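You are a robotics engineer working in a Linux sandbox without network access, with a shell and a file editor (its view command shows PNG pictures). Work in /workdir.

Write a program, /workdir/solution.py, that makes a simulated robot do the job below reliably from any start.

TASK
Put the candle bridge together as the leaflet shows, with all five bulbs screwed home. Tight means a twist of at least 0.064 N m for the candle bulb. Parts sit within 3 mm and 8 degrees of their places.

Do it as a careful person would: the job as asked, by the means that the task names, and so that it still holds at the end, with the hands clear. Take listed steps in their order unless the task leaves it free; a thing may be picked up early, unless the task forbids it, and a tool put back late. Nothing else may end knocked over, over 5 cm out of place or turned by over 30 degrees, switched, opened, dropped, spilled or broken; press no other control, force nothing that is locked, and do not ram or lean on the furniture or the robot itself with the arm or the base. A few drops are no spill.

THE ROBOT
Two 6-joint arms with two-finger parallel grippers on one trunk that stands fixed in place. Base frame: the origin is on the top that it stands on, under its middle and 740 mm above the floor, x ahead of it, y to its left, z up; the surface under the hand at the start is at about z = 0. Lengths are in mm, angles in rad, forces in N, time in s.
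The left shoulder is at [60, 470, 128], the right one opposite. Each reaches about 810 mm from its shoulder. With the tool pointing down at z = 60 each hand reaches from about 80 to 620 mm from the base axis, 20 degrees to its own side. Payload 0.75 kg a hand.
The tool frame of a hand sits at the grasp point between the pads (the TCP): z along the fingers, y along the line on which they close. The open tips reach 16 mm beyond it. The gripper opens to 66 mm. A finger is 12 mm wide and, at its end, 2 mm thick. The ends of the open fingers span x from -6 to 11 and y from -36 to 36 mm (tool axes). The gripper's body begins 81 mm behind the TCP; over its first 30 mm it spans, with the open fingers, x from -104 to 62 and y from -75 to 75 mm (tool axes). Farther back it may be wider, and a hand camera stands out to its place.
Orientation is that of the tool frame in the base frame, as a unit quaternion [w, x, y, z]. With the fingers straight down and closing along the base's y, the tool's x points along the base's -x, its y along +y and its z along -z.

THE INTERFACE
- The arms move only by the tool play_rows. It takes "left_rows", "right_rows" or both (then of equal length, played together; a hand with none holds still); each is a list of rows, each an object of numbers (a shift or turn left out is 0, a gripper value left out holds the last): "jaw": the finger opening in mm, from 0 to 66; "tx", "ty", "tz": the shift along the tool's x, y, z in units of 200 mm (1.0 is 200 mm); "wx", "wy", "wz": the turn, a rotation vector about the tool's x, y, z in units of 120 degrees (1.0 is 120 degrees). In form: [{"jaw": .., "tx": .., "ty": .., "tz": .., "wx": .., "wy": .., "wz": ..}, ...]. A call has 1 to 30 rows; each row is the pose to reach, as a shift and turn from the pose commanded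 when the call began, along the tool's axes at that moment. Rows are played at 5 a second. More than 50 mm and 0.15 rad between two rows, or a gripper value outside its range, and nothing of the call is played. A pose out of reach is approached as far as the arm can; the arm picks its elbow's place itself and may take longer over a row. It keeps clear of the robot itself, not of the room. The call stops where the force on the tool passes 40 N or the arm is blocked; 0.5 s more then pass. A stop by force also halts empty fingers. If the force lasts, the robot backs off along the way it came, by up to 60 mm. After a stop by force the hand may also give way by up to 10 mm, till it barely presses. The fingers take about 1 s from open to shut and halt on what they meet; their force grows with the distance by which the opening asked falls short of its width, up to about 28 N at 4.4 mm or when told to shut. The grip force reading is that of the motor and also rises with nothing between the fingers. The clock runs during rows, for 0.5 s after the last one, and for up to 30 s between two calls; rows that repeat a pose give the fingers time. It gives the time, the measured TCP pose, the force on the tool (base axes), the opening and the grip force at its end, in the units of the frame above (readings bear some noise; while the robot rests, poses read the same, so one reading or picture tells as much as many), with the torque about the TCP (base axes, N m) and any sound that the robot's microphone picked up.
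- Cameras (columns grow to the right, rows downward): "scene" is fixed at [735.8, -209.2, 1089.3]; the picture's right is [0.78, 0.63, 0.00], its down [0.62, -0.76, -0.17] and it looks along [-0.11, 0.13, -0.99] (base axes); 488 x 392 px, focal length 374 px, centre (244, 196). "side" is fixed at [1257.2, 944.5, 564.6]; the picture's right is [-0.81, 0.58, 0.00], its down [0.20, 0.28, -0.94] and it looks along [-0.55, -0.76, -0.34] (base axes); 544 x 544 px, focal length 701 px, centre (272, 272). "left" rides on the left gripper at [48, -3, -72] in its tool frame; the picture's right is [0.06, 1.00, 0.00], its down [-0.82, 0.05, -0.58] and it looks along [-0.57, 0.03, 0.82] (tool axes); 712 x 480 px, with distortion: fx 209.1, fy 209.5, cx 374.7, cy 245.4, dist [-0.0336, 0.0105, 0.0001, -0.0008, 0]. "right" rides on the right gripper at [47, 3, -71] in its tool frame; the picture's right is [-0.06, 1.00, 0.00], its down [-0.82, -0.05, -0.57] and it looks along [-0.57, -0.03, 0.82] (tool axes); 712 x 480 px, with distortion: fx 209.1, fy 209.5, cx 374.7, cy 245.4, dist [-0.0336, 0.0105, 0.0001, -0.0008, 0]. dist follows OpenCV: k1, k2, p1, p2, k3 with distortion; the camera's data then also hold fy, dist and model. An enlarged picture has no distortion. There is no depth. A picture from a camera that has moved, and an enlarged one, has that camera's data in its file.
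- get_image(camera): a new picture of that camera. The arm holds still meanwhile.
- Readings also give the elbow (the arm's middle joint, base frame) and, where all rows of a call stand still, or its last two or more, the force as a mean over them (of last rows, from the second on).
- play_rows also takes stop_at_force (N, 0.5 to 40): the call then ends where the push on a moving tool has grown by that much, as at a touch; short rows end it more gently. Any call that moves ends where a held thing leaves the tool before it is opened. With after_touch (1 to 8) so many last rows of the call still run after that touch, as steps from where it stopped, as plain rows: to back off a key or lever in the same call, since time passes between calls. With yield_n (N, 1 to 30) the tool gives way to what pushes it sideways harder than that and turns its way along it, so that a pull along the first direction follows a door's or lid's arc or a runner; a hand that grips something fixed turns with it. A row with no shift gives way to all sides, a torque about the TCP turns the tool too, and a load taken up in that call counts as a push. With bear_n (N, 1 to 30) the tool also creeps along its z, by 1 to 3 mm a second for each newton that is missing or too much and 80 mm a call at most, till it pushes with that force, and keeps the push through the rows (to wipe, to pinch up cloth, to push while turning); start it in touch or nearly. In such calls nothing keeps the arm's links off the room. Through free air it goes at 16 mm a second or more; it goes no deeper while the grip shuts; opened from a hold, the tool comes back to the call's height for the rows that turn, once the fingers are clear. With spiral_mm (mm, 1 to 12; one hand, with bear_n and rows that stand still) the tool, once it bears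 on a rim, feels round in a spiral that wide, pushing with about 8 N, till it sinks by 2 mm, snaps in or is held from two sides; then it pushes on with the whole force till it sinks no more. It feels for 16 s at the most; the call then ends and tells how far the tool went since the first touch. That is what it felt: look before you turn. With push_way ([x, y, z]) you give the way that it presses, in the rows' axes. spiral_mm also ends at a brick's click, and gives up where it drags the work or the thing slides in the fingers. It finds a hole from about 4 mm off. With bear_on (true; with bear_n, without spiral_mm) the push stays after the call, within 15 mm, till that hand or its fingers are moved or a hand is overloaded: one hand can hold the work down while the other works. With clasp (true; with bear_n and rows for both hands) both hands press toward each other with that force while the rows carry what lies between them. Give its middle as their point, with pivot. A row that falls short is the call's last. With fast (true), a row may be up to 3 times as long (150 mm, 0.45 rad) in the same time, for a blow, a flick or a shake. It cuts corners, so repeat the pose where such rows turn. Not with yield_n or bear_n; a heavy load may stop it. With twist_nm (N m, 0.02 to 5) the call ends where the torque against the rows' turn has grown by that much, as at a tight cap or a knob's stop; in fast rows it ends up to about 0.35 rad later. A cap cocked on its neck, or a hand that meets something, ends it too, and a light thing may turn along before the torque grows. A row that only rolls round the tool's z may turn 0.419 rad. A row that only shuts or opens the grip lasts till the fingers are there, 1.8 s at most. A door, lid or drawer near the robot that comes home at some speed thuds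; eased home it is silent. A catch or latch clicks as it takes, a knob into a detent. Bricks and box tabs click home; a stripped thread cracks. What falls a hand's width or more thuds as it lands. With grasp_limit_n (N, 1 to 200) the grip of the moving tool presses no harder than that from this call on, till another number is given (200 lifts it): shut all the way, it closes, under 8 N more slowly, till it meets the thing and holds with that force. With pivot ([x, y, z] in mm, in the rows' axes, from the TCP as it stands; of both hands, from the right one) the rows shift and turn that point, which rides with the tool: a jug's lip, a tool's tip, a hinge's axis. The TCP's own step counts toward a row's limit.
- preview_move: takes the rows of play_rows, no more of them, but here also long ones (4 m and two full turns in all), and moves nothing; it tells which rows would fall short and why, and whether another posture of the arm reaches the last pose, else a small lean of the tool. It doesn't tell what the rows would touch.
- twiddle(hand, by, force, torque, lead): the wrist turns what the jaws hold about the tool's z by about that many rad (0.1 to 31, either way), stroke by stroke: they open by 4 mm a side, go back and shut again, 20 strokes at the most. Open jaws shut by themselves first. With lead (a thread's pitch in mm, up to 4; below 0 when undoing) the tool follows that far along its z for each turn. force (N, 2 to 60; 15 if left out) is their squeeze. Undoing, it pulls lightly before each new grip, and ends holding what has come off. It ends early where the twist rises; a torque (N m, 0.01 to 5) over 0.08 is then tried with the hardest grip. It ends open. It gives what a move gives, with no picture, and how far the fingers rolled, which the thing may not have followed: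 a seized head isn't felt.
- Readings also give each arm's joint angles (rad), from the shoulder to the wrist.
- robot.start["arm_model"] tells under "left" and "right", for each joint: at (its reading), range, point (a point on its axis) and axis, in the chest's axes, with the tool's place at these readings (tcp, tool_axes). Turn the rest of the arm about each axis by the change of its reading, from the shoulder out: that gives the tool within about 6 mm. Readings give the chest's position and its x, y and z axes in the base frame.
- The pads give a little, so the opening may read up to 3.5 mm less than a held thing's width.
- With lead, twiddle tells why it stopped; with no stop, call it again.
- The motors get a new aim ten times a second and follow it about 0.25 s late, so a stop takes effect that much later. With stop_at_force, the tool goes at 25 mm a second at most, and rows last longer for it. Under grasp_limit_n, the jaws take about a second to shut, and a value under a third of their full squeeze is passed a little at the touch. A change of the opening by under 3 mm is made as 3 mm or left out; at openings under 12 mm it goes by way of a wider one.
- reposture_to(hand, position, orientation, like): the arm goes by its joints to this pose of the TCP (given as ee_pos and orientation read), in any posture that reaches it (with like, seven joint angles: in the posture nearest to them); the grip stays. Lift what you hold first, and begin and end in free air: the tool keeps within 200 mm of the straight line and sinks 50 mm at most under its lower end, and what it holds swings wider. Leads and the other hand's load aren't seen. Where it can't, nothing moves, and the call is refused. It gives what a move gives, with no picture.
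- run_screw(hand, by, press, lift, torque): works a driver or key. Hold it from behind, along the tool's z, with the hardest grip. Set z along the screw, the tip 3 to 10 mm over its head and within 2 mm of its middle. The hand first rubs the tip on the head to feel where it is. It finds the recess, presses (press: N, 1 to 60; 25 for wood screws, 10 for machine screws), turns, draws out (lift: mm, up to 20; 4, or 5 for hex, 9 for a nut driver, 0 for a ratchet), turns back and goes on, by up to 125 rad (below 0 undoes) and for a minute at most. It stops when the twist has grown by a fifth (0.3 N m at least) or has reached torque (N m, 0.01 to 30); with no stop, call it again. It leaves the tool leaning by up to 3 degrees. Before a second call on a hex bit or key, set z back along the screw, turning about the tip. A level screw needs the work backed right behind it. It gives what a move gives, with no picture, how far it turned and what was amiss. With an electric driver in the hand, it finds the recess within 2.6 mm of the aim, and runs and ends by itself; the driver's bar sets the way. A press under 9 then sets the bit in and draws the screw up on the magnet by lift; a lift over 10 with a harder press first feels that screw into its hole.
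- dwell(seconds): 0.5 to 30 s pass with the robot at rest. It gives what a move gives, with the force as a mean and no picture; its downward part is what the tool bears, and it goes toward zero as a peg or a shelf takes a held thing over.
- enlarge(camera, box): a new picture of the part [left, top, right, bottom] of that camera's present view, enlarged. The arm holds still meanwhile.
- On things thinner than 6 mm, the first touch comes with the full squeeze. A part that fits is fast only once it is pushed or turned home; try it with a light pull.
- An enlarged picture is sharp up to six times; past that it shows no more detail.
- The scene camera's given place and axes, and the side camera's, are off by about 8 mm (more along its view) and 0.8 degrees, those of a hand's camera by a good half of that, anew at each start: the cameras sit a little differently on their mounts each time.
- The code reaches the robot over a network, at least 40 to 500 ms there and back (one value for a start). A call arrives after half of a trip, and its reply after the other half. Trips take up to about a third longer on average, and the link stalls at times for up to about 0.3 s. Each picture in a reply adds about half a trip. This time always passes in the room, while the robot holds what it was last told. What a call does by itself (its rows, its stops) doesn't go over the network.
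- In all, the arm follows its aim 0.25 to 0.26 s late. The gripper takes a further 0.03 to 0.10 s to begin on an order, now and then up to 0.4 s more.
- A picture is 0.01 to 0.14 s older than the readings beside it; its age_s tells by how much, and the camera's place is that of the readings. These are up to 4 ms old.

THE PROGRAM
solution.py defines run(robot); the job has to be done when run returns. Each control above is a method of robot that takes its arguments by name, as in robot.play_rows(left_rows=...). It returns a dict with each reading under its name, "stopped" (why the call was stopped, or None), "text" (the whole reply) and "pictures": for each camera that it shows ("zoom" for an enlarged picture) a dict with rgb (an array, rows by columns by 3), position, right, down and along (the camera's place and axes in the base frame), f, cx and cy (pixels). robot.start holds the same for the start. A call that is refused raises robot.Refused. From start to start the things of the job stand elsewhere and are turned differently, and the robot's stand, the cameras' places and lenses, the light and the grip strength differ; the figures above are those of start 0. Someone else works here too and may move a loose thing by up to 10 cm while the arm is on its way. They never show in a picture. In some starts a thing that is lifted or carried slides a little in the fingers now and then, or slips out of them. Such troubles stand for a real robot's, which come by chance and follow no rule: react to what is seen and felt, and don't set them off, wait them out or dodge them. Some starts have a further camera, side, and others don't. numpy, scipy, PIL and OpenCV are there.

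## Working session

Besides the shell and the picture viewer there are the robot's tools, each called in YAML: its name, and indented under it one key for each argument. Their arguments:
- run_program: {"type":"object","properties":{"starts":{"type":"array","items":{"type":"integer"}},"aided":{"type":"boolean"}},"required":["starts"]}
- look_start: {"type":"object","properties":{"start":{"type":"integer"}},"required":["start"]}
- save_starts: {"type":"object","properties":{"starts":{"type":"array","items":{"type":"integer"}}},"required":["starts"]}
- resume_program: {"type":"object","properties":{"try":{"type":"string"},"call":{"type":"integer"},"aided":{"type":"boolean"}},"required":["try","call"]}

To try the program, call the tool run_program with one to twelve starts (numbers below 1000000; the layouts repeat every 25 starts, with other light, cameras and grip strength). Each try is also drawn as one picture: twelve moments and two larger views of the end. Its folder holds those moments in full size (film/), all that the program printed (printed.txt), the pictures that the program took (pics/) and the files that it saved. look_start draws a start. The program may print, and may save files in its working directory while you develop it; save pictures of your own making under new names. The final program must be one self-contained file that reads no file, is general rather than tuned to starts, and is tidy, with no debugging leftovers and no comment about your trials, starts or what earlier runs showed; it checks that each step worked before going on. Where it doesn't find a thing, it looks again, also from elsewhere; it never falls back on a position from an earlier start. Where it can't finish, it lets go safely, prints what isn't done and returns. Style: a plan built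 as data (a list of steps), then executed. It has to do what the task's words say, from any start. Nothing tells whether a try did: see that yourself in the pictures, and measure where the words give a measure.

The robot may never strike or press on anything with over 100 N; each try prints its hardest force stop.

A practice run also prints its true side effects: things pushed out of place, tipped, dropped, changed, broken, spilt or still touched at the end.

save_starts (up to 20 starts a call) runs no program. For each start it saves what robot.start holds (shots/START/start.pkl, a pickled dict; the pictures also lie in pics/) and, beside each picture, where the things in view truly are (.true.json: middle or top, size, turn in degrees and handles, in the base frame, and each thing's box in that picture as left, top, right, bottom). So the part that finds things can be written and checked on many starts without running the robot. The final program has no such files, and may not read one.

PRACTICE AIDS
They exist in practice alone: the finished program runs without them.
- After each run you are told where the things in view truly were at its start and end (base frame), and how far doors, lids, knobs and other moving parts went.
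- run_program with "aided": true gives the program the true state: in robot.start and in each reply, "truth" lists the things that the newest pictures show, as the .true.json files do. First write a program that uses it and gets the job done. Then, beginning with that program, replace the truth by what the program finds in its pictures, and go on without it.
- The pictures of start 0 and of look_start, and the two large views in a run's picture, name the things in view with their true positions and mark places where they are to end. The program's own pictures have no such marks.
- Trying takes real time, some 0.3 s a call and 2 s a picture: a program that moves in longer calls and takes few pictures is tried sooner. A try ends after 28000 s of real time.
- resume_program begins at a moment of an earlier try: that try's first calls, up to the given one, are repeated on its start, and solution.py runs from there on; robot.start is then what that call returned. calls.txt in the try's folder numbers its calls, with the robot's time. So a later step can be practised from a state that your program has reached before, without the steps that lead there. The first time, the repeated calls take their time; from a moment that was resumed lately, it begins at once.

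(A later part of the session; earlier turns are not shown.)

View /workdir/m.png

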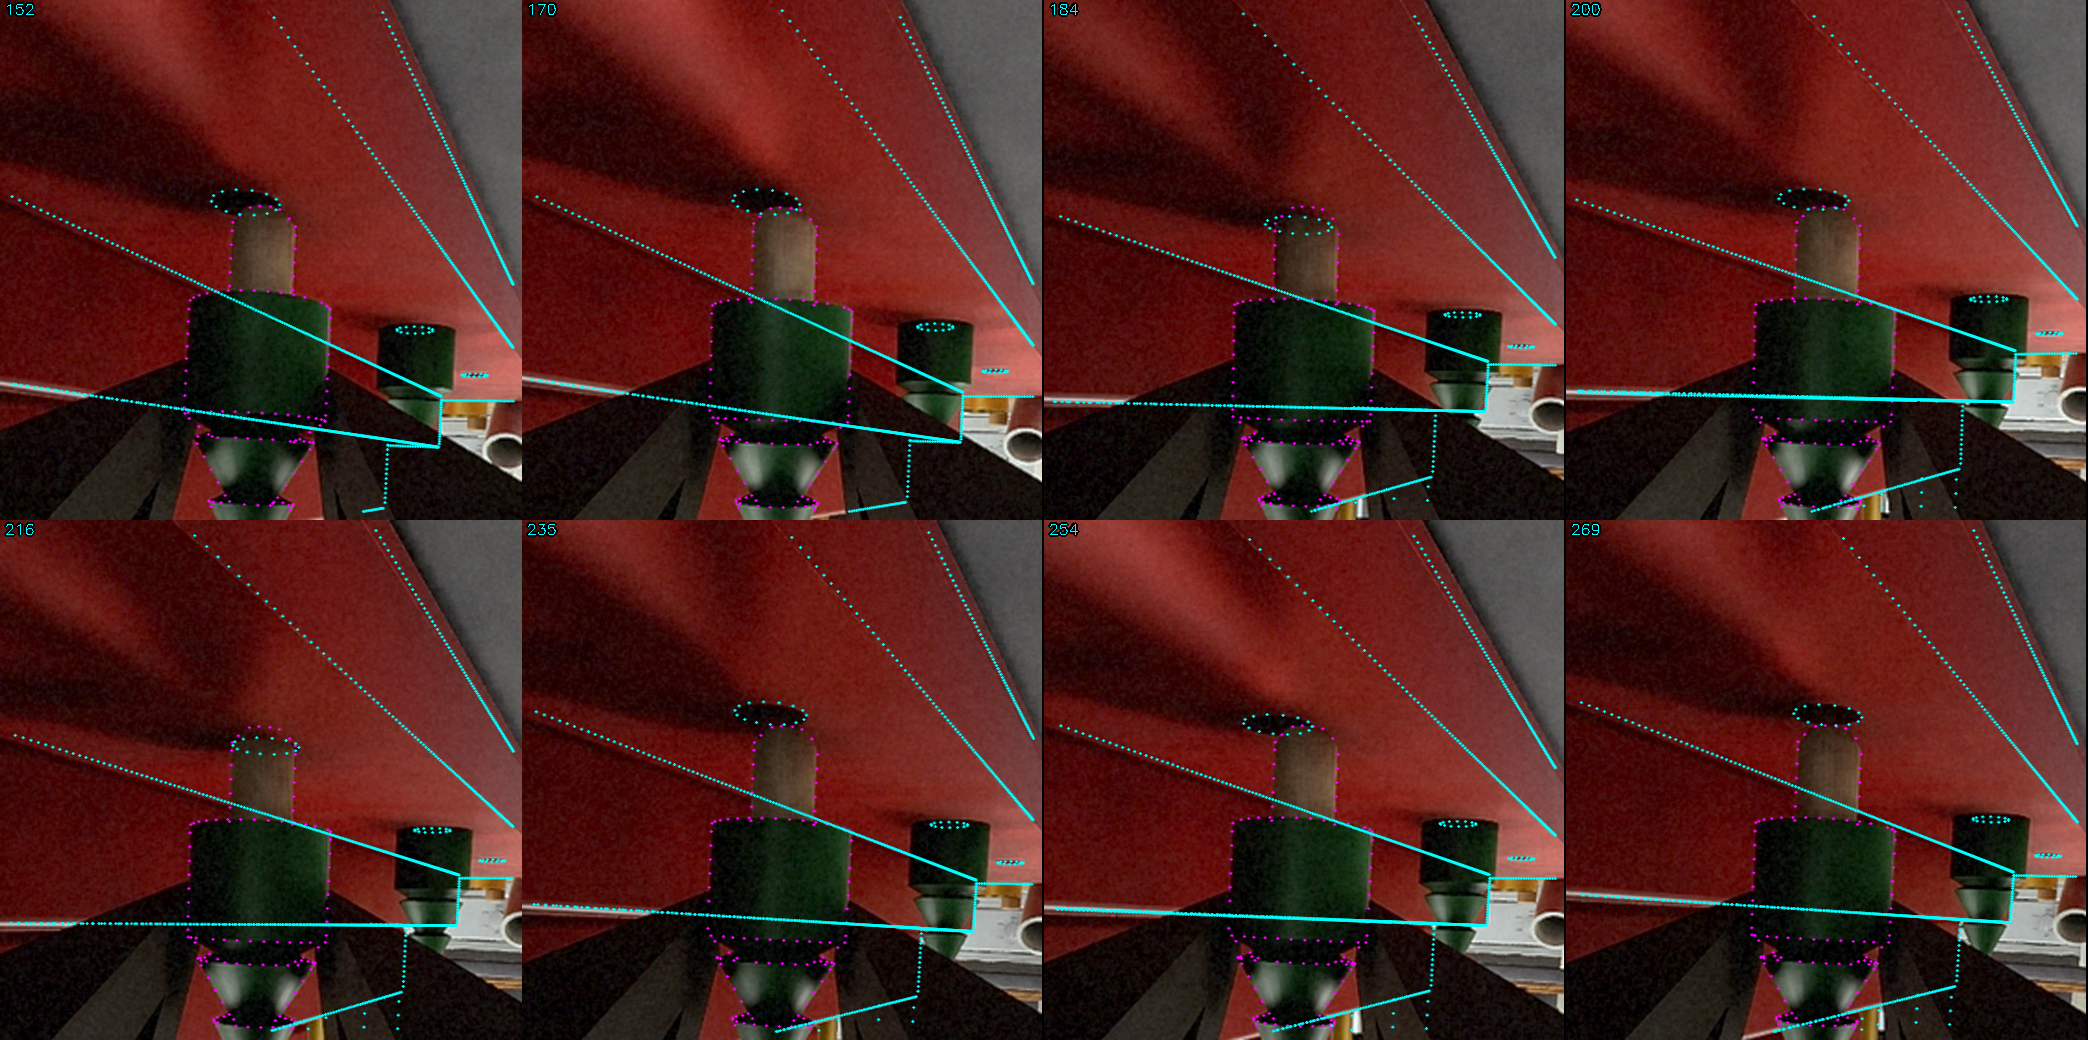

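```bash
cd /workdir; ls; ls src dev; wc -l src/*; cat src/i_job.py
```

```text
dev
lay.py
layouts.txt
log.txt
m.png
m1.png
m2.png
mont.py
pics
runs
shots
solution.py
src
src_v1
src_v2
src_v3
src_v4
src_v5
src_v6
start0
dev:
L
a.txt
a1.py
a2.py
a3.py
a4.py
a5.py
a6.py
a7.py
a8.py
a9.py
all_src.py
b.txt
b1.py
b2.py
b3.py
b4.py
b_bulb.txt
b_cup.txt
b_sleeve.txt
base0.py
br0.pkl
br6.pkl
br8.pkl
build.py
carries.pkl
cg.py
cg2.py
cg3.py
cg_a.pkl
cg_b.pkl
cg_c.pkl
cg_d.pkl
cg_old.pkl
cgv.py
crop.py
dimfit.py
ed.py
fit0.py
fix.pkl
g0.pkl
g1.pkl
g1.py
g2.py
g3.py
ins.py
lib.py
lint.py
p1.py
p2.py
p3.py
p4.py
parts.pkl
plot.py
q1.py
q2.py
q3.py
q4.py
q5.py
r1.py
r2.py
r3.py
r4.py
r5.py
s1.py
s2.py
s3.py
s4.py
s5.py
s6.py
s7.py
s8.py
s9.py
show.py
side0.npy
t1.pkl
t1.py
t2.npy
t2.py
treecases.pkl
u1.py
u2.py
u3.py
v1.py
v2.py
v3.py
v4.py
v5.py
v6.py
vlog.py
w1.py
worlds.pkl
x1.py
x10.py
x11.py
x12.py
x13.py
x14.py
x15.py
x2.py
x3.py
x4.py
x5.py
x6.py
x7.py
x8.py
x9.py
xb.py
xbase.py
xlog.py
y1.py
y2.py
y3.py
y4.py
y5.py
y6.py
zoomv.py

src:
a_geom.py
b_models.py
c_vision.py
d_arm.py
e_scene.py
f_parts.py
g_world.py
h_plan.py
i_job.py
j_run.py
   311 src/a_geom.py
    67 src/b_models.py
   294 src/c_vision.py
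   246 src/d_arm.py
   104 src/e_scene.py
   350 src/f_parts.py
   150 src/g_world.py
   376 src/h_plan.py
   571 src/i_job.py
    50 src/j_run.py
  2519 total


# ---------------------------------------------------------------- the skills

# A bulb sinks by LEAD for each radian that it is turned; TIGHT is the twist, in N m, that it is turned home with.
LEAD, TIGHT = 1.8 / (2 * np.pi), 0.08
# Views of the bridge from which an arm learns its errors: a place in the bridge's frame, then tilt, roll and swing.
LESSONS = (((-20, 150, 230), 10, 0, 0), ((0, 110, 230), 25, 70, 0), ((-10, 60, 240), 35, 150, 0),
           ((10, 180, 200), 20, -80, -50), ((-40, 120, 220), 35, -20, 45), ((0, 100, 220), 15, -150, 0),
           ((-20, 200, 170), 45, 0, -20))
# Where on the table the scene camera, and then the hands' cameras, look for parts that are not on the boards.
FAR_CORNERS = ((330, 0), (620, 0), (380, -540), (620, -540), (380, 540), (620, 540))
SEARCH_PLACES = ((480, 250), (360, 150), (610, 130), (360, 340), (540, 370), (680, 280), (450, 520), (640, 500),
                 (360, 20), (580, 10), (220, 330))
# Where to try next when a part does not go in: along the camera's bearing, and across it.
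PROBES = ((0, 0), (0, 0), (-1.7, 0), (1.7, 0), (-3.2, 0), (3.2, 0), (0, 1.3), (0, -1.3))
# How a part may have slid between the pads: how widely to seek it, and about what lean.
SLIDES = ((1, 0), (1, 0), (2, 0), (3.5, 0), (2.5, 25), (2.5, -25), (2.5, 50), (2.5, -50))


def reaching(arm, p, tilt=0, roll=0, swing=0):
    bearing = np.arctan2(p[1] - arm.shoulder[1], p[0] - arm.shoulder[0])
    return pose(tool_axes(bearing + swing * arm.outward * DEG, tilt * DEG, roll * DEG), p)


def parking(arm):
    return reaching(arm, (260, 660 * arm.outward, 290))


def apart(A, B):
    """How far apart two level poses put the ends of a long fixture."""
    return max(dist(apply(A, end)[:2], apply(B, end)[:2]) for end in ((0, 200, 0), (0, -200, 0)))


class Job:
    """Looking, carrying and screwing, with what is known so far."""

    def __init__(self, robot):
        self.robot, self.arms = robot, [Arm(robot, side) for side in ('left', 'right')]
        self.world = self.scene_pose = None
        self.parked, self.stale, self.shaken, self.reviewed = set(), True, False, False

    # ------------------------------------------------------------ moving

    def go(self, arm, T, without=()):
        """Bring a hand to a pose along a clear way, with the other one parked."""
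        for other in self.arms:
            if other is not arm:
                self.park(other)
        self.travel(arm, T, without)

    def travel(self, arm, T, without=()):
        legs = route(Room(self.world, without), arm, T)
        if not legs:
            raise Mishap(f'no clear way for the {arm.side} arm')
        self.parked.discard(arm)
        self.reviewed = False
        arm.play(np.vstack([paced(leg, step) for leg, step in zip(legs, (22, 32, 18)) if len(leg) > 1]))

    def park(self, arm):
        if arm not in self.parked:
            if self.world:
                self.travel(arm, parking(arm))
            else:
                arm.follow(arm.joints_for(parking(arm))[None])
            self.parked.add(arm)

    def hover(self, arm, tool):
        back = clear_above(Room(self.world), arm, shifted(tool, -65 * tool[:3, 2]), 3)
        self.go(arm, back if back[2, 3] < tool[2, 3] + 150 else arm.tool_at(column(arm, tool)[8]))

    def recover(self):
        """After a mishap: notice what has left a hand, and let go of anything that is not being carried."""
        for arm in self.arms:
            if arm.held and arm.grip(0, arm.held.squeeze) < arm.held.width - 6:
                arm.held, self.stale = None, True
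            if not arm.held and arm.jaw == 0:
                arm.grip(arm.opening + 10)
        self.shaken = False

    def withdraw(self):
        """Lay down what a hand holds, and take both hands away."""
        for arm in self.arms:
            if arm.held:
                arm.held.seat = arm.held.spot = None
                self.put(arm)
            self.park(arm)

    # ------------------------------------------------------------ looking

    def survey(self):
        """Find the fixtures and the loose parts with the scene camera."""
        for arm in self.arms:
            self.park(arm)
        view = scene_mosaic(self.robot, self.scene_pose)
        fixtures = find_fixtures(view, self.world is None)
        if not fixtures:
            raise Mishap('the bridge is not in sight')
        if self.world:
            self.world.adopt({name: T for name, T in fixtures.items() if apart(T, self.world.fixtures[name]) > 5})
        else:
            self.world, self.scene_pose = World(fixtures), view.T
        for name in ('rack', 'stand'):
            self.world.update(view, fixtures[name][:3, 3] - (40, 0, 0), 250, phantoms=self.world.phantoms)
        self.world.find_aboard(view)
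        for x, y in FAR_CORNERS:
            around = np.array([x, y, 0.0])
            if self.world.short_of() or any(dist(part.centre, around) < 150 for part in self.world.loose()):
                self.world.update(view, around, 170, phantoms=self.world.phantoms)
        self.world.review(view)
        self.stale, self.reviewed = False, True

    def look_for(self, seat):
        """Find a loose part for a seat: with the scene camera, or else with the hands' cameras."""
        if not self.reviewed:
            self.survey()
        if not self.is_at_hand(seat):
            self.search(seat.kind)

    def search(self, kind):
        """Look about with the hands' cameras until a loose part of a kind is found."""
        for arm in self.arms if kind in STAND_HOLES else self.arms[::-1]:
            for x, y in SEARCH_PLACES:
                at = np.array([x, y * arm.outward, 10.0])
                if self.look_from_afar(arm, at):
                    self.world.update(arm.look(1.6, at), at, 120, self.in_the_way(arm))
                if self.world.loose(kind):
                    return
        self.world.phantoms.clear()

    def look_from_afar(self, arm, at, aside=0.0):
        arm.spread_fingers()
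        T = viewpoint(Room(self.world), arm, at, self.world.solids('bridge', 'leaflet'), aside)
        if T is not None:
            self.go(arm, T)
        return T is not None

    @staticmethod
    def in_the_way(arm):
        held = [(arm.held.part.shape, arm.tool @ arm.held.grip)] if arm.held else []
        return fingers(arm.tool, arm.opening) + held

    def fit_bridge(self, arm, view, about, spread):
        """The bridge's pose as one picture shows it."""
        T = self.world.fixtures['bridge']
        screens = self.in_the_way(arm) + self.world.solids('leaflet')
        base = self.world.solids('bridge')[:1]
        parts = [part.solid for part in self.world.parts if clearance(base, part.centre) < 160]
        for search in (True, False):
            change = T @ inverse(self.world.fixtures['bridge'])
            fit = fit_edges(view, placed(BRIDGE, T), about, spread, screens + placed(parts, change), search)
            T = fit.moved(T)
        return T, fit

    def calibrate(self, arm):
        """Learn what is amiss in an arm's readings from views of the bridge."""
        arm.forget()
        arm.spread_fingers()
        bridge = self.world.fixtures['bridge']
        for place, tilt, roll, swing in LESSONS:
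            T = reaching(arm, apply(bridge, np.multiply(place, (1, arm.outward, 1))), tilt, roll, swing)
            self.go(arm, shifted(clear_above(Room(self.world), arm, shifted(T, -15 * UP)), 15 * UP))
            view = arm.look(1.6)
            if not arm.sightings:
                known = self.world.solids(*FIXTURES) + self.in_the_way(arm)
                view.balance = arm.balance = grey_balance(view, known)
            seen, fit = self.fit_bridge(arm, view, view.eye.copy(), arm.camera_spread() * 1.5 + spread_of(0.5, 0.002))
            if fit.found > 0.55 and fit.least > 0.33 and fit.count > 250:
                arm.learn(bridge @ inverse(seen) @ view.T, fit.cov)
        arm.calibrated = len(arm.sightings) >= 5
        if not arm.calibrated:
            self.stale = True
            raise Mishap(f'the {arm.side} camera did not find the bridge')

    def find_bridge(self, arm, view, at):
        """The bridge's pose about a point of it, if it is seen; what is known of it follows if it has moved."""
        known = self.world.fixtures['bridge']
        for shift, angle in ((1.5, 0.006), (8.0, 0.03)):
            T, fit = self.fit_bridge(arm, view, at, spread_of((shift, shift, 1.0), (0.004, 0.004, angle)))
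            if fit.found > 0.55 and fit.least > 0.33:
                if fit.count > 250 and apart(T, known) > 1.5:
                    self.world.adopt({'bridge': level_pose(T)})
                return T
            if fit.found > 0.6 and dist(fit.twist[:3]) < 2:
                return T
        return None

    def need_bridge(self, arm, view, at):
        T = self.find_bridge(arm, view, at)
        arm.misses = arm.misses + 1 if T is None else 0
        if T is None:
            self.stale, arm.calibrated = arm.misses > 1, arm.misses < 6 or bool(arm.held)
            raise Mishap('the bridge is not where it was')
        return T

    @staticmethod
    def fit_part(view, shape, T, spread, screens, search=True):
        centre = apply(T, shape.centre)
        close = view.around(centre, shape.radius + 12, 0.15)
        fit = fit_edges(close, [(shape, T)], centre, spread, screens, search, 1.2)
        return fit.moved(T), fit

    def pinpoint(self, arm, view, part):
        """Fit a loose part to its edges; says whether they are there."""
        others = [other.solid for other in self.world.parts if 0 < dist(other.centre, part.centre) < 90]
        screens = self.in_the_way(arm) + others + self.world.solids('bridge', 'rack', 'stand')
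        T, fit = self.fit_part(view, part.shape, part.T, part.leeway(), screens)
        part.exact = fit.found > 0.42
        if part.exact:
            part.T, part.doubts = T, 0
            if not part.spot:
                part.lift_onto(self.world.terrain, view.eye)
        return part.exact

    def check_grip(self, arm, view, screens=()):
        """See how the part lies in the hand: as it did when last steady, or else slid."""
        carry, R = arm.held, np.kron(np.eye(2), arm.tool[:3, :3])
        screens, best = fingers(arm.tool, arm.opening) + list(screens), (0, None, None, 0)
        for k, (scale, lean) in enumerate(SLIDES):
            guess = arm.tool @ nudged(carry.steady_grip, np.r_[0, 0, 0, 0, lean * DEG, 0], PAD)
            spread = R @ spread_of((1.5 * scale, 0.7, 1.5 * scale), (0.02, 0.06 * scale, 0.02))
            T, fit = self.fit_part(view, carry.part.shape, guess, spread, screens, k > 0)
            grip = inverse(arm.tool) @ T
            slide = dist(apply(grip @ inverse(carry.steady_grip), PAD), PAD)
            slide += 20 * angle_between(grip[:3, 2], carry.steady_grip[:3, 2])
            worth = fit.count * dist(fit.about + fit.twist[:3], view.eye) * (fit.found - 0.3) / (1 + slide / 50)
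            best = max(best, (worth, grip, slide, fit.found), key=lambda entry: entry[0])
            if k and best[3] > 0.7:
                break
        _, grip, slide, found = best
        if found > 0.42:
            carry.grip, carry.steady_grip = grip, grip if slide > 3.5 else carry.steady_grip
        return found > 0.42

    def check_seats(self, arm, part):
        """Look at a part on the bridge, and compare it and all others in plain sight with their places."""
        view = arm.look(1.8, part.centre)
        bridge = self.find_bridge(arm, view, part.centre)
        for seen in self.world.aboard() if bridge is not None else ():
            others = [other.solid for other in self.world.parts if other is not seen]
            change = bridge @ inverse(self.world.fixtures['bridge'])
            due, screens = change @ seen.T, self.in_the_way(arm) + others + placed(BRIDGE, bridge)
            T, fit = self.fit_part(view, seen.shape, due, seen.leeway(), screens)
            if fit.count < (25 if seen is part else 40) or angle_between(view.eye - seen.centre, UP) < 15 * DEG:
                continue
            if seen.seated:
                home = fit.found > 0.45 and dist(T[:3, 3], due[:3, 3]) < 2.8 and angle_between(T[:3, 2], UP) < 7 * DEG
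                seen.doubts = max(seen.doubts - 1, 0) if home else min(seen.doubts + 1, 3)
                seen.checked = not seen.doubts
            elif fit.found > 0.45:
                seen.T, seen.exact = inverse(change) @ T, True

    def inspect(self, kind):
        """Look from up to four sides at each doubtful seated part of a kind; one that is amiss is sought anew."""
        for aside, part in itertools.product((0.0, 1.6, -1.6, 3.1), self.world.seated(kind)):
            at = part.centre + (0.6 * part.shape.r + 5) * directions(np.pi / 2, np.pi + aside)
            arm = self.arms[int(part.centre[1] < 0)]
            if not part.checked and self.look_from_afar(arm, at, aside):
                self.check_seats(arm, part)
        for part in self.world.seated(kind):
            if not part.checked and part.doubts >= 2:
                if self.world.is_covered(part):
                    print(f'A {kind} does not seem to sit well, and other parts are on top of it.')
                else:
                    self.world.drop(part)
                    self.stale = True
            part.checked = True

    # ------------------------------------------------------------ carrying

    def follow_part(self, carry, part):
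        """Move a planned grip along with a part that was seen anew; says whether it still serves."""
        planned, T = carry.tool @ carry.grip, part.T
        if part.kind == 'sleeve' and T[:3, 2] @ planned[:3, 2] < 0:
            T = T @ pose(rot_y(np.pi), (0, 0, part.shape.top))
        if dist(T[:3, 3], planned[:3, 3]) > 12 or angle_between(T[:3, 2], planned[:3, 2]) > 10 * DEG:
            return False
        tools = np.array([nudged(carried_along(carry.tool, planned, T), np.r_[0, 0, 0, T[:3, 2] * a], T[:3, 3])
                          for a in np.array([0, 2, -2, 4, -4, 8, -8]) * DEG])
        cost, jaws = judge(Room(self.world, [part]), carry.arm, tools, carry.width, 12.0)
        k = np.argmin(cost + 0.01 * np.arange(len(tools)))
        carry.part, carry.tool, carry.jaw = part, tools[k], jaws[k]
        return cost[k] < np.inf

    def find_again(self, arm, part):
        """The part that a hovering hand sees where one was thought to be."""
        view, was = arm.look(2, part.centre), part.centre
        if part.spot:
            self.find_bridge(arm, view, was)
        if (part.exact or part.spot) and self.pinpoint(arm, view, part):
            return part
        if part.spot:
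            self.world.drop(part)
        seen = [other for other in self.world.update(view, was, 70, self.in_the_way(arm))
                if other.kind == part.kind and dist(other.centre, was) < 25]
        found = min(seen, key=lambda other: dist(other.centre, was), default=part)
        if seen:
            self.world.drop(part)
        if found in self.world.parts and (self.pinpoint(arm, view, found) or not found.doubts):
            return found
        self.world.drop(part)
        if part.kind in self.world.short_of():
            self.world.phantoms.append(part)
            self.stale = True
        raise Mishap(f'a {part.kind} is not where it was')

    def take(self, carry):
        """Look at a part from afar and from near, grip it and lift it, unless it lies otherwise than planned."""
        arm = carry.arm
        arm.spread_fingers()
        self.hover(arm, carry.tool)
        part = self.find_again(arm, carry.part)
        part.failures += 0.3
        if not self.follow_part(carry, part):
            return
        arm.jaw = float(carry.jaw)
        self.go(arm, arm.tool_at(column(arm, carry.tool)[4]))
        if not (self.pinpoint(arm, arm.look(3, part.centre), part) and self.follow_part(carry, part)):
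            part.failures += 0.7
            return
        arm.jaw, start, goal = float(carry.jaw), raised(carry.tool, 22), apply(carry.tool, PAD)
        part.failures, part.exact = part.failures + 2, False
        try:
            arm.slide(start, 8)
            if arm.ease(PAD, goal, unit(goal - apply(start, PAD)), 5, 8, 1.2) > 3.5:
                raise Mishap(f'the fingers do not get round a {part.kind}')
            if not -5 < arm.grip(0, carry.squeeze) - carry.width < 1.5:
                raise Mishap(f'the grip on a {part.kind} reads {arm.opening} mm')
        except Mishap:
            self.world.snags.append(carry.tool)
            self.stale = True
            raise
        carry.grip = carry.steady_grip = centred(inverse(arm.tool) @ carry.tool @ carry.grip)
        arm.held = carry
        self.world.drop(part)
        arm.follow(column(arm, arm.tool)[1:4], 9)
        self.check_grip(arm, arm.look(2.5, apply(arm.tool @ carry.grip, part.shape.centre)))
        carry.steady_grip = carry.grip

    def put(self, arm):
        """Bring the held part to its spot, or to the best one that its true grip allows."""
        carry = arm.held
        carry.failures += 1
        if carry.failures > 3:
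            carry.seat = carry.spot = None
        planner = Planner(self.world, self.arms, carry.part.kind, carry.seat)
        spot, tool, jaw = planner.leave(carry) or self.any_rest(arm)
        if spot.fixture and spot not in self.world.visited:
            self.world.visited.append(spot)
        if not spot.fixture:
            self.set_down(arm, spot, tool, jaw)
        elif self.insert(arm, spot, tool, jaw, planner.room):
            part = self.let_go(arm, jaw, spot.pose(self.world, spot.at_rest))
            part.spot, part.seated = spot, spot is carry.seat
            arm.follow(column(arm, arm.tool)[1:6], 14)
            self.check_seats(arm, part)

    def any_rest(self, arm):
        """A pose in which the hand can let go of its part just over the table, however the part lies in it."""
        room, carry = Room(self.world), arm.held
        spots = table_spots(self.world, room, carry.part.kind, True)
        spot = min(spots, key=lambda spot: dist(spot.mouth, arm.shoulder))
        tool = reaching(arm, spot.mouth * (1, 1, 0))
        tool[2, 3] = max(18, 1 - apply(tool @ carry.grip, carry.part.shape.corners)[:, 2].min())
        T = tool @ carry.grip
        return Spot(carry.part.kind, None, T[:3, 3], axis=T[:3, 2]), tool, min(carry.width + 20, WIDE_OPEN)

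    def let_go(self, arm, jaw, T):
        part, arm.held = Part(arm.held.part.kind, T), None
        self.world.add(part)
        arm.grip(jaw)
        return part

    def set_down(self, arm, spot, tool, jaw):
        """Lower the held part onto the table and let go."""
        carry, T = arm.held, spot.pose(self.world, 0)
        self.go(arm, shifted(tool, 25 * UP))
        self.check_grip(arm, arm.look(2.5, apply(arm.tool @ carry.grip, carry.part.shape.centre)))
        tool = carried_along(tool, tool @ carry.grip, T)
        tool[2, 3] += max(0, 2 - Room.points(arm, arm.joints_for(tool)[None], jaw)[0, :, 2].min())
        arm.slide(shifted(tool, 10 * UP), 6)
        arm.ease(PAD, apply(tool, PAD) - 1.5 * UP, -UP, 3, 0, 3)
        self.let_go(arm, jaw, T)
        arm.follow(column(arm, arm.tool)[1:4], 9)

    def insert(self, arm, spot, tool, jaw, room):
        """Line the held part up over a hole or post, feel it in and lower it; gives up if its grip no longer serves."""
        carry, kind = arm.held, spot.kind
        mouth = spot.pose(self.world, 0)[:3, 3]

        def look():
            view = arm.look(1.8, (mouth + apply(arm.tool, PAD)) / 2)
            if not self.check_grip(arm, view, self.world.solids('bridge')):
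                raise Mishap(f'the {kind} is not seen in the hand')
            return view

        def at_depth(depth):
            return carried_along(tool, tool @ carry.grip, pose(p=mouth - depth * UP))

        def depth_now():
            return mouth[2] - (arm.tool @ carry.grip)[2, 3]

        def deepest():
            depths = np.linspace(spot.let_go, spot.at_rest + (1 if kind in STAND_HOLES else -4), 10)
            way = arm.joints_for(np.array([at_depth(depth) for depth in depths]))
            roomy = (room.cost(arm, way, jaw) < 0.5) & within_limits(way)
            return depths[max(np.argmin(np.r_[roomy, False]) - 1, 0)]

        self.hover(arm, at_depth(-ABOVE))
        bridge = self.find_bridge(arm, look(), mouth)
        mouth = apply(self.need_bridge(arm, arm.look(1.2, mouth), mouth) if bridge is None else bridge, spot.mouth)
        self.go(arm, at_depth(-ABOVE - 2))
        for along, across in PROBES:
            mouth = apply(self.need_bridge(arm, look(), mouth), spot.mouth)
            mouth += rot_z(np.arctan2(*(mouth - arm.camera[:3, 3])[1::-1])) @ (along, across, 0)
            if judge(room, arm, at_depth(min(spot.let_go, 7))[None], carry.width - 4, 10.0)[0][0] == np.inf:
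                return False
            arm.slide(at_depth(-9), 4)
            arm.ease(carry.grip[:3, 3], mouth - 5 * UP, -UP, 2, 5)
            look()
            if depth_now() > 2.2:
                height, depth = apply(inverse(carry.grip), PAD)[2], deepest()
                if kind != 'bulb':
                    arm.ease(apply(carry.grip, height * UP), mouth + (height - depth) * UP, -UP, 2 + depth / 8, 0, 1.5)
                if depth_now() > spot.enough:
                    return True
            arm.slide(shifted(arm.tool, (depth_now() + 8) * UP), 8)
            arm.slide(at_depth(-ABOVE - 10), 8)
            arm.slide(at_depth(-ABOVE - 2), 8)
        raise Mishap(f'the {kind} does not go in')

    def plan_carry(self, seat):
        """The next carry towards filling a seat: of a part for it, or of one that is in the way."""
        world, parts = self.world, self.world.loose(seat.kind)

        def first_carry(*without):
            return Planner(world, self.arms, seat.kind, seat, without).first_carry(parts)

        carry = first_carry() if world.is_free(seat) else None
        if carry:
            carry.seat = seat
            return carry
        marks = [part.centre for part in parts] + [seat.pose(world, 0)[:3, 3]]
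        gaps = {other: min(dist(other.centre, mark) or np.inf for mark in marks) for other in world.loose()}
        for other in sorted(gaps, key=gaps.get)[:4]:
            if not carry and gaps[other] < 120 and first_carry(other):
                carry = Planner(world, self.arms, other.kind).first_carry([other])
        return carry

    def fill(self, seat):
        """One move towards filling a seat: put down what a hand holds, or else take a part."""
        laden = [arm for arm in self.arms if arm.held]
        if laden:
            self.put(laden[0])
        elif carry := self.plan_carry(seat):
            self.take(carry)
        else:
            for part in self.world.loose(seat.kind):
                self.look_closer(part)
            raise Mishap(f'no {seat.kind} can be taken')

    def look_closer(self, part):
        arm, was = self.arms[int(part.centre[1] < 0)], part.centre
        part.failures += 1
        if self.look_from_afar(arm, was + 8 * UP, part.failures * 1.3):
            view = arm.look(2, was)
            for found in self.world.update(view, was, 70, self.in_the_way(arm)):
                self.pinpoint(arm, view, found)

    # ------------------------------------------------------------ screwing

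    def bulb_depth(self, arm, bulb):
        """The mouth of a bulb's socket, and how deep the bulb is in it."""
        view = arm.look(1.8, bulb.T[:3, 3])
        bridge = self.need_bridge(arm, view, bulb.T[:3, 3])
        mouth = apply(bridge, bulb.spot.mouth)
        T = bridge @ inverse(self.world.fixtures['bridge']) @ bulb.T
        T, fit = self.fit_part(view, bulb.shape, T, spread_of((0.3, 0.3, 1.5), 0.02),
                               self.in_the_way(arm) + placed(BRIDGE, bridge))
        bulb.doubts = bulb.doubts + 1 if fit.found < 0.35 else 0
        if bulb.doubts:
            bulb.checked = False
            raise Mishap('a bulb is not seen in its socket')
        depth = mouth[2] - T[2, 3]
        bulb.T = bulb.spot.pose(self.world, depth)
        return mouth, depth

    def screw(self, seat):
        """Turn a bulb clockwise in strokes until it is seen to be down and keeps resisting, or the pads slip."""
        bulb = self.world.in_seat(seat)
        if bulb.doubts and not bulb.checked:
            self.inspect('bulb')
            return
        stroke = longest_stroke(Room(self.world, [bulb]), self.arms, seat.pose(self.world, BULB_HOME))
        if not stroke:
            raise Mishap('no hand can turn the bulb')
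        arm, grip, start, arc = stroke
        start += np.arctan2(self.world.fixtures['bridge'][1, 0], self.world.fixtures['bridge'][0, 0])

        def tools(turns, depths):
            return pose(rot_z(start - turns), mouth - np.multiply.outer(depths, UP)) @ inverse(grip)

        mouth, arm.jaw = seat.pose(self.world, 0)[:3, 3], SCREW_JAW
        self.go(arm, raised(tools(0.0, 0.0), 35))
        mouth, depth = self.bulb_depth(arm, bulb)
        turned, history, firmness = 0.0, [], 0
        while turned < 50 and len(history) < 40:
            arm.settle(tools(0.0, depth), (1.5, 1.5, 2), PAD, 2)
            mouth, depth = self.bulb_depth(arm, bulb)
            history.append((turned, depth))
            resists = firmness >= 3 and depth > BULB_HOME - 0.3 * min(firmness + 1, 8)
            slips = depth > BULB_HOME - 1.5 and any(turned - then > 14 and depth - was < 1 for then, was in history)
            if resists or slips:
                bulb.tight = bulb.checked = True
                break
            turns = np.linspace(0, min(arc, max(BULB_HOME - depth, 0) / LEAD + 2.9), 60)
            depths = np.minimum(depth + turns * LEAD, max(depth, BULB_HOME))
            arm.settle(tools(0.0, depth), (0.7, 0.7, 1.2), grip[:3, 3], 4)
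            press = 0.7 if depth > BULB_ENGAGED else 3.0
            k, stalled = self.stroke(arm, arm.joints_for(tools(turns, depths + press)))
            firmness = firmness + (2 if turns[k] < 0.6 else 1) if stalled else 0
            turned, depth = turned + turns[k], depths[k]
            arm.follow(arm.joints_for(tools(turns[k::-1], np.full(k + 1, depth))))
        arm.follow(column(arm, arm.tool)[1:6], 14)
        if not bulb.tight:
            raise Mishap('the bulb does not go home')
        self.check_seats(arm, bulb)

    @staticmethod
    def stroke(arm, path):
        """Grip a bulb, turn it along a joint path and let go; gives the point reached and whether the twist rose."""
        if abs(arm.grip(0, SCREW_SQUEEZE) - 16.5) > 3:
            raise Mishap('the fingers missed the bulb')
        try:
            arm.play(paced(path), touching=True, twist_nm=TIGHT)
            stalled = False
        except Stopped:
            stalled = True
        arm.grip(SCREW_JAW)
        return int(np.abs(path - arm.q).sum(1).argmin()), stalled

    # ------------------------------------------------------------ what is done

    def is_steady(self):
        return not self.shaken

    def is_surveyed(self):
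        return not self.stale

    @staticmethod
    def is_calibrated(arm):
        return arm.calibrated

    def is_filled(self, seat):
        return bool(self.world and self.world.in_seat(seat))

    def is_at_hand(self, seat):
        laden = any(arm.held for arm in self.arms)
        return self.is_filled(seat) or laden or bool(self.world and self.world.loose(seat.kind))

    def is_tight(self, seat):
        return self.is_filled(seat) and self.world.in_seat(seat).tight

    def is_inspected(self, kind):
        return all(self.is_filled(seat) and self.world.in_seat(seat).checked for seat in SEATS[kind])

    def is_reviewed(self):
        return self.reviewed

    def is_withdrawn(self):
        return all(arm in self.parked and not arm.held for arm in self.arms)
```

```bash
cd /workdir; cat src/d_arm.py
```

```text
# ---------------------------------------------------------------- the arms

UPPER_ARM, ELBOW_OFFSET, FOREARM, HAND = 305.85, 0.19596, 300.0, 199.7
JOINT_LOW = np.array([-2.6, -1.2, 0.42, -2.9, 0.25, -2.95])
JOINT_HIGH = np.array([2.6, 1.17, 2.9, 2.9, 2.13, 2.95])
# A joint comes to rest SAG beyond its command, less PLAY in the direction that it last moved.
SAG = np.array([0.0, 8.5, 9.5, 0.0, -0.5, 0.0]) / 1000
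PLAY = np.array([4.6, 11.5, 8.5, 2.5, 3.0, 5.6]) / 1000
# The big joints stick and slip, so small sideways corrections fall mostly to the wrist.
STEERING = np.array([0.2, 0.4, 0.15, 1.0, 1.0, 0.3])
# What may be amiss in an arm: joint zeros, the camera's shift and turn on its mount, the foot's shift and tilt.
AMISS = np.array([0.02, 0.012, 0.012] + [0.025] * 3 + [3.5] * 3 + [0.006] * 3 + [20, 20, 3] + [0.005] * 2)
POSE_NOISE = np.diag([0.25] * 3 + [0.0008] * 3) ** 2
WIDE_OPEN = 66.0


class Mishap(Exception):
    """Something did not go as planned."""


class Stopped(Mishap):
    """The robot ended a move early."""


def chain(q):
    """Elbow, wrist and tool pose for joint angles (... x 6), reckoned from the shoulder."""
    waist = rot_z(q[..., 0])
    elbow = (waist @ rot_y(q[..., 1] + ELBOW_OFFSET))[..., 2] * UPPER_ARM
    forearm = waist @ rot_y(q[..., 1] + q[..., 2])
    wrist = elbow + forearm[..., 2] * FOREARM
    R = forearm @ rot_z(q[..., 3]) @ rot_y(q[..., 4]) @ rot_z(q[..., 5])
    return elbow, wrist, pose(R, wrist + R[..., 2] * HAND)


def unchain(T):
    """Joint angles for tool poses (... x 4 x 4) reckoned from the shoulder; the arm is stretched if too short."""
    x, y, z = np.moveaxis(T[..., :3, 3] - T[..., :3, 2] * HAND, -1, 0)
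    cosine = (x * x + y * y + z * z - UPPER_ARM ** 2 - FOREARM ** 2) / (2 * UPPER_ARM * FOREARM)
    bend = np.arccos(np.clip(cosine, -1, 1))
    lean = np.arctan2(np.hypot(x, y), z) - np.arctan2(FOREARM * np.sin(bend), UPPER_ARM + FOREARM * np.cos(bend))
    waist = np.arctan2(y, x)
    M = np.swapaxes(rot_z(waist) @ rot_y(lean + bend), -1, -2) @ T[..., :3, :3]
    return np.stack([waist, lean - ELBOW_OFFSET, bend + ELBOW_OFFSET, np.arctan2(M[..., 1, 2], M[..., 0, 2]),
                     np.arccos(np.clip(M[..., 2, 2], -1, 1)), np.arctan2(M[..., 2, 1], -M[..., 2, 0])], -1)


def within_limits(q):
    return ((q > JOINT_LOW) & (q < JOINT_HIGH)).all(-1)


def tool_axes(bearing, tilt, roll):
    """A tool that points down, tilted towards a bearing; with no roll its camera is on the near, lower side."""
    return rot_z(bearing) @ rot_y(np.pi - np.asarray(tilt)) @ rot_z(roll)


def paced(path, step=32.0, swing=0.12):
    """A joint path cut anew into rows that start and end gently."""
    fine = np.vstack([np.linspace(a, b, 12, endpoint=False) for a, b in zip(path, path[1:])] + [path[-1:]])
    T = chain(fine)[2]
    moves = twist_between(T[:-1], T[1:])
    effort = np.max([np.linalg.norm(moves[:, :3], axis=1) / step, np.linalg.norm(moves[:, 3:], axis=1) / swing,
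                     np.abs(np.diff(fine, axis=0)).max(1) / 0.14], 0)
    done = np.r_[0, np.cumsum(effort + 1e-9)]
    if done[-1] < 2:
        marks = np.linspace(0, done[-1], int(done[-1] * 2) + 2)[1:]
    else:
        marks = np.r_[np.linspace(0.4, done[-1] - 0.7, int(done[-1] - 1.1) + 2), done[-1] - 0.2, done[-1]]
    return np.stack([np.interp(marks, done, fine[:, j]) for j in range(6)], 1)


class Arm:
    """One arm with its camera. Poses are true ones: the arm learns from pictures what is amiss in its readings."""

    def __init__(self, robot, side):
        self.robot, self.side = robot, side
        self.outward = 1.0 if side == 'left' else -1.0
        self.shoulder = np.array([60.0, 470 * self.outward, 128.0])
        self.read(robot.start)
        picture = robot.start['pictures'][side]
        self.read_mount = inverse(shifted(chain(self.q)[2], self.shoulder)) @ camera_pose(picture)
        self.focal, self.middle = picture['f'], np.array([picture['cx'], picture['cy']])
        self.size = np.array(picture['rgb'].shape[1::-1], float)
        self.balance = np.ones(3)
        self.command, self.jaw, self.held = self.q - SAG * 0.6, WIDE_OPEN, None
        self.forget()

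    def forget(self):
        self.sightings, self.amiss, self.doubt = [], np.zeros(len(AMISS)), np.eye(len(AMISS))
        self.calibrated, self.misses = False, 0
        self.zeros, self.mount, self.foot = self.build(self.amiss)

    def read(self, reply):
        w, x, y, z = reply[self.side + '_orientation']
        R = Rotation.from_quat([x, y, z, w]).as_matrix()
        self.q = unchain(pose(R, np.array(reply[self.side + '_ee_pos']) - self.shoulder))
        self.opening, self.force = reply[self.side + '_opening'], np.array(reply[self.side + '_force'])

    def build(self, amiss):
        e = amiss * AMISS
        return e[:6], nudged(self.read_mount, e[6:12]), pose(turn([e[15], e[16], 0]), self.shoulder + e[12:15])

    def tool_at(self, q):
        return self.foot @ chain(q + self.zeros)[2]

    def joints_for(self, T):
        return unchain(inverse(self.foot) @ T) - self.zeros

    @property
    def tool(self):
        return self.tool_at(self.q)

    @property
    def camera(self):
        return self.tool @ self.mount

    def camera_slopes(self, q):
        """The camera's poses at some joint angles, and their twists with each thing amiss (N x 6 x 17)."""
        cameras = self.tool_at(q) @ self.mount
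        slopes = []
        for change in 0.01 * np.eye(len(AMISS)):
            zeros, mount, foot = self.build(self.amiss + change)
            slopes.append(twist_between(cameras, foot @ chain(q + zeros)[2] @ mount) / 0.01)
        return cameras, np.stack(slopes, -1)

    def learn(self, camera, cov):
        """Take in where the camera truly is at the present joint angles."""
        self.sightings.append((self.q, camera, np.linalg.inv(2 * cov + POSE_NOISE)))
        q, seen, weights = (np.array(column) for column in zip(*self.sightings))
        trust = np.ones(len(q))
        for _ in range(3):
            cameras, A = self.camera_slopes(q)
            misses = twist_between(cameras, seen)
            WA = weights @ A * trust[:, None, None]
            self.doubt = np.linalg.inv(np.einsum('nik,nil->kl', A, WA) + np.eye(len(AMISS)))
            step = self.doubt @ (np.einsum('nik,ni->k', WA, misses) - self.amiss)
            misses -= A @ step
            trust = 1 / (1 + (np.einsum('ni,nij,nj->n', misses, weights, misses) / 25) ** 2)
            self.amiss = self.amiss + step
            self.zeros, self.mount, self.foot = self.build(self.amiss)

    def camera_spread(self):
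        """The twists, as columns, by which the camera may be off its reckoned pose."""
        A = self.camera_slopes(self.q[None])[1][0]
        return np.linalg.cholesky(A @ self.doubt @ A.T + 4 * POSE_NOISE)

    def look(self, zoom, at=None):
        """A view from the hand's camera, enlarged about a point; by default about the middle of its upper half."""
        centre = self.middle * (1, 0.5)
        if at is not None:
            local = apply(inverse(self.camera), at)
            centre = self.middle + self.focal * local[:2] / max(local[2], 1.0)
        corner = np.clip(centre - self.size / zoom / 2, 0, self.size - self.size / zoom)
        box = [int(round(x)) for x in (*corner, *(corner + self.size / zoom))]
        picture = self.robot.enlarge(camera=self.side, box=box)['pictures']['zoom']
        self.q = unchain(shifted(camera_pose(picture) @ inverse(self.read_mount), -self.shoulder))
        return view_of(picture, self.camera, self.balance)

    def send(self, commands, **options):
        """Play commanded joint angles as rows."""
        gap = twist_between(chain(self.command)[2], chain(commands[0])[2])
        rows_for_gap = int(max(dist(gap[:3]) / 45, dist(gap[3:]) / 0.14)) + 1
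        commands = np.vstack([np.linspace(self.command, commands[0], rows_for_gap + 1)[1:], commands[1:]])
        for first in range(0, len(commands), 30):
            part = commands[first:first + 30]
            steps = twist_between(pose(), inverse(chain(self.command)[2]) @ chain(part)[2])
            steps /= [200] * 3 + [120 * DEG] * 3
            rows = [dict(zip(('tx', 'ty', 'tz', 'wx', 'wy', 'wz'), map(float, s)), jaw=self.jaw) for s in steps]
            reply = self.robot.play_rows(**{self.side + '_rows': rows}, **options)
            self.read(reply)
            self.command = self.q - SAG if reply['stopped'] else part[-1]
            if reply['stopped']:
                raise Stopped(f"the {self.side} arm was stopped: {reply['stopped']}")

    def play(self, rows, touching=False, **options):
        """Go through joint angles, leading each joint by its play; in free air the command is then reckoned anew."""
        commands, rest, command = [], self.q, self.command
        for q in rows:
            moving = np.abs(q - rest) > 0.0004
            command = np.where(moving, q - SAG + PLAY * np.sign(q - rest), command)
            rest = np.where(moving, q, rest)
            commands.append(command)
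        far = np.abs(rows[-1] - self.q) > 0.05
        self.send(np.array(commands), **options)
        if not touching:
            self.command = self.command + np.where(far, 0.6, 0.4) * (self.q - rest)

    def follow(self, path, step=32.0, **options):
        self.play(paced(np.vstack([self.q, path]), step), **options)

    def line(self, start, end):
        """Joint angles along a straight way between two tool poses."""
        twist = twist_between(start, end)
        n = int(max(dist(twist[:3]) / 12, dist(twist[3:]) / 0.08)) + 1
        return self.joints_for(np.array([nudged(start, twist * k / n) for k in range(1, n + 1)]))

    def slide(self, T, step=20.0, **options):
        self.follow(self.line(self.tool, T), step, **options)

    def settle(self, T, tolerance=(1.0, 1.0, 1.5), point=(0, 0, 0), tries=6):
        """Bring a point of the tool to where it is at the pose T; gives the miss."""
        miss = apply(self.tool, point) - apply(T, point)
        for _ in range(tries):
            if dist(miss / tolerance) < 1 and dist(twist_between(self.tool, T)[3:]) < 0.02:
                break
            self.slide(T)
            miss = apply(self.tool, point) - apply(T, point)
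        return miss

    def ease(self, point, goal, way, step, gate, tolerance=0.9):
        """Bring a point of the tool to a goal in short steps, or as far as it goes freely; gives the distance left.

        The point is steered onto the straight way by the time that it is as far from the goal as the gate.
        At the end the strain is taken off the joints, so that the hand stays put while its fingers move."""
        ahead = self.joints_for(shifted(self.tool, goal - apply(self.tool, point))) - self.q
        sense, owed = np.sign(ahead) * (np.abs(ahead) > 0.004), np.zeros(6)
        command = self.command + sense * np.maximum(0.8 * PLAY - sense * (self.command - self.q + SAG), 0)
        free = np.inf
        for count in range(36):
            q, here = self.q, apply(self.tool, point)
            J = np.array([apply(T, point) - here for T in self.tool_at(q + 1e-4 * np.eye(6))]).T / 1e-4
            left, behind, push = (goal - here) @ way, way @ J @ owed, -self.force @ way
            free = min(free, max(push, 2)) if count else free
            if left < 0.5 or push > free + 9 or behind > (5 if push > free + 3 else 14):
                break
            aside, strain = goal - here - left * way, J @ owed - behind * way
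            forward = min(left, step) * np.clip(2 - dist(aside) / (tolerance + 0.25 * abs(left - gate)), 0.25, 1)
            wanted = strain + 0.7 * aside
            sideways = STEERING * (np.linalg.pinv(J * STEERING) @ (wanted * min(1, 4 / (dist(wanted) + 1e-9)) - strain))
            change = self.joints_for(shifted(self.tool, forward * way)) - q + sideways
            command = command + change
            self.send(np.linspace(self.command, command, 3)[1:])
            owed = (owed + change - (self.q - q)) * (0.6 if (apply(self.tool, point) - here) @ way > forward / 2 else 1)
        self.send((command - owed - 0.6 * PLAY * sense)[None])
        return (goal - apply(self.tool, point)) @ way

    def grip(self, jaw, force=200):
        self.jaw = float(np.clip(jaw, 0, WIDE_OPEN))
        self.send(self.command[None], grasp_limit_n=force)
        return self.opening

    def spread_fingers(self):
        """Have the fingers open wide with the next move, unless they hold something."""
        if not self.held:
            self.jaw = WIDE_OPEN
```

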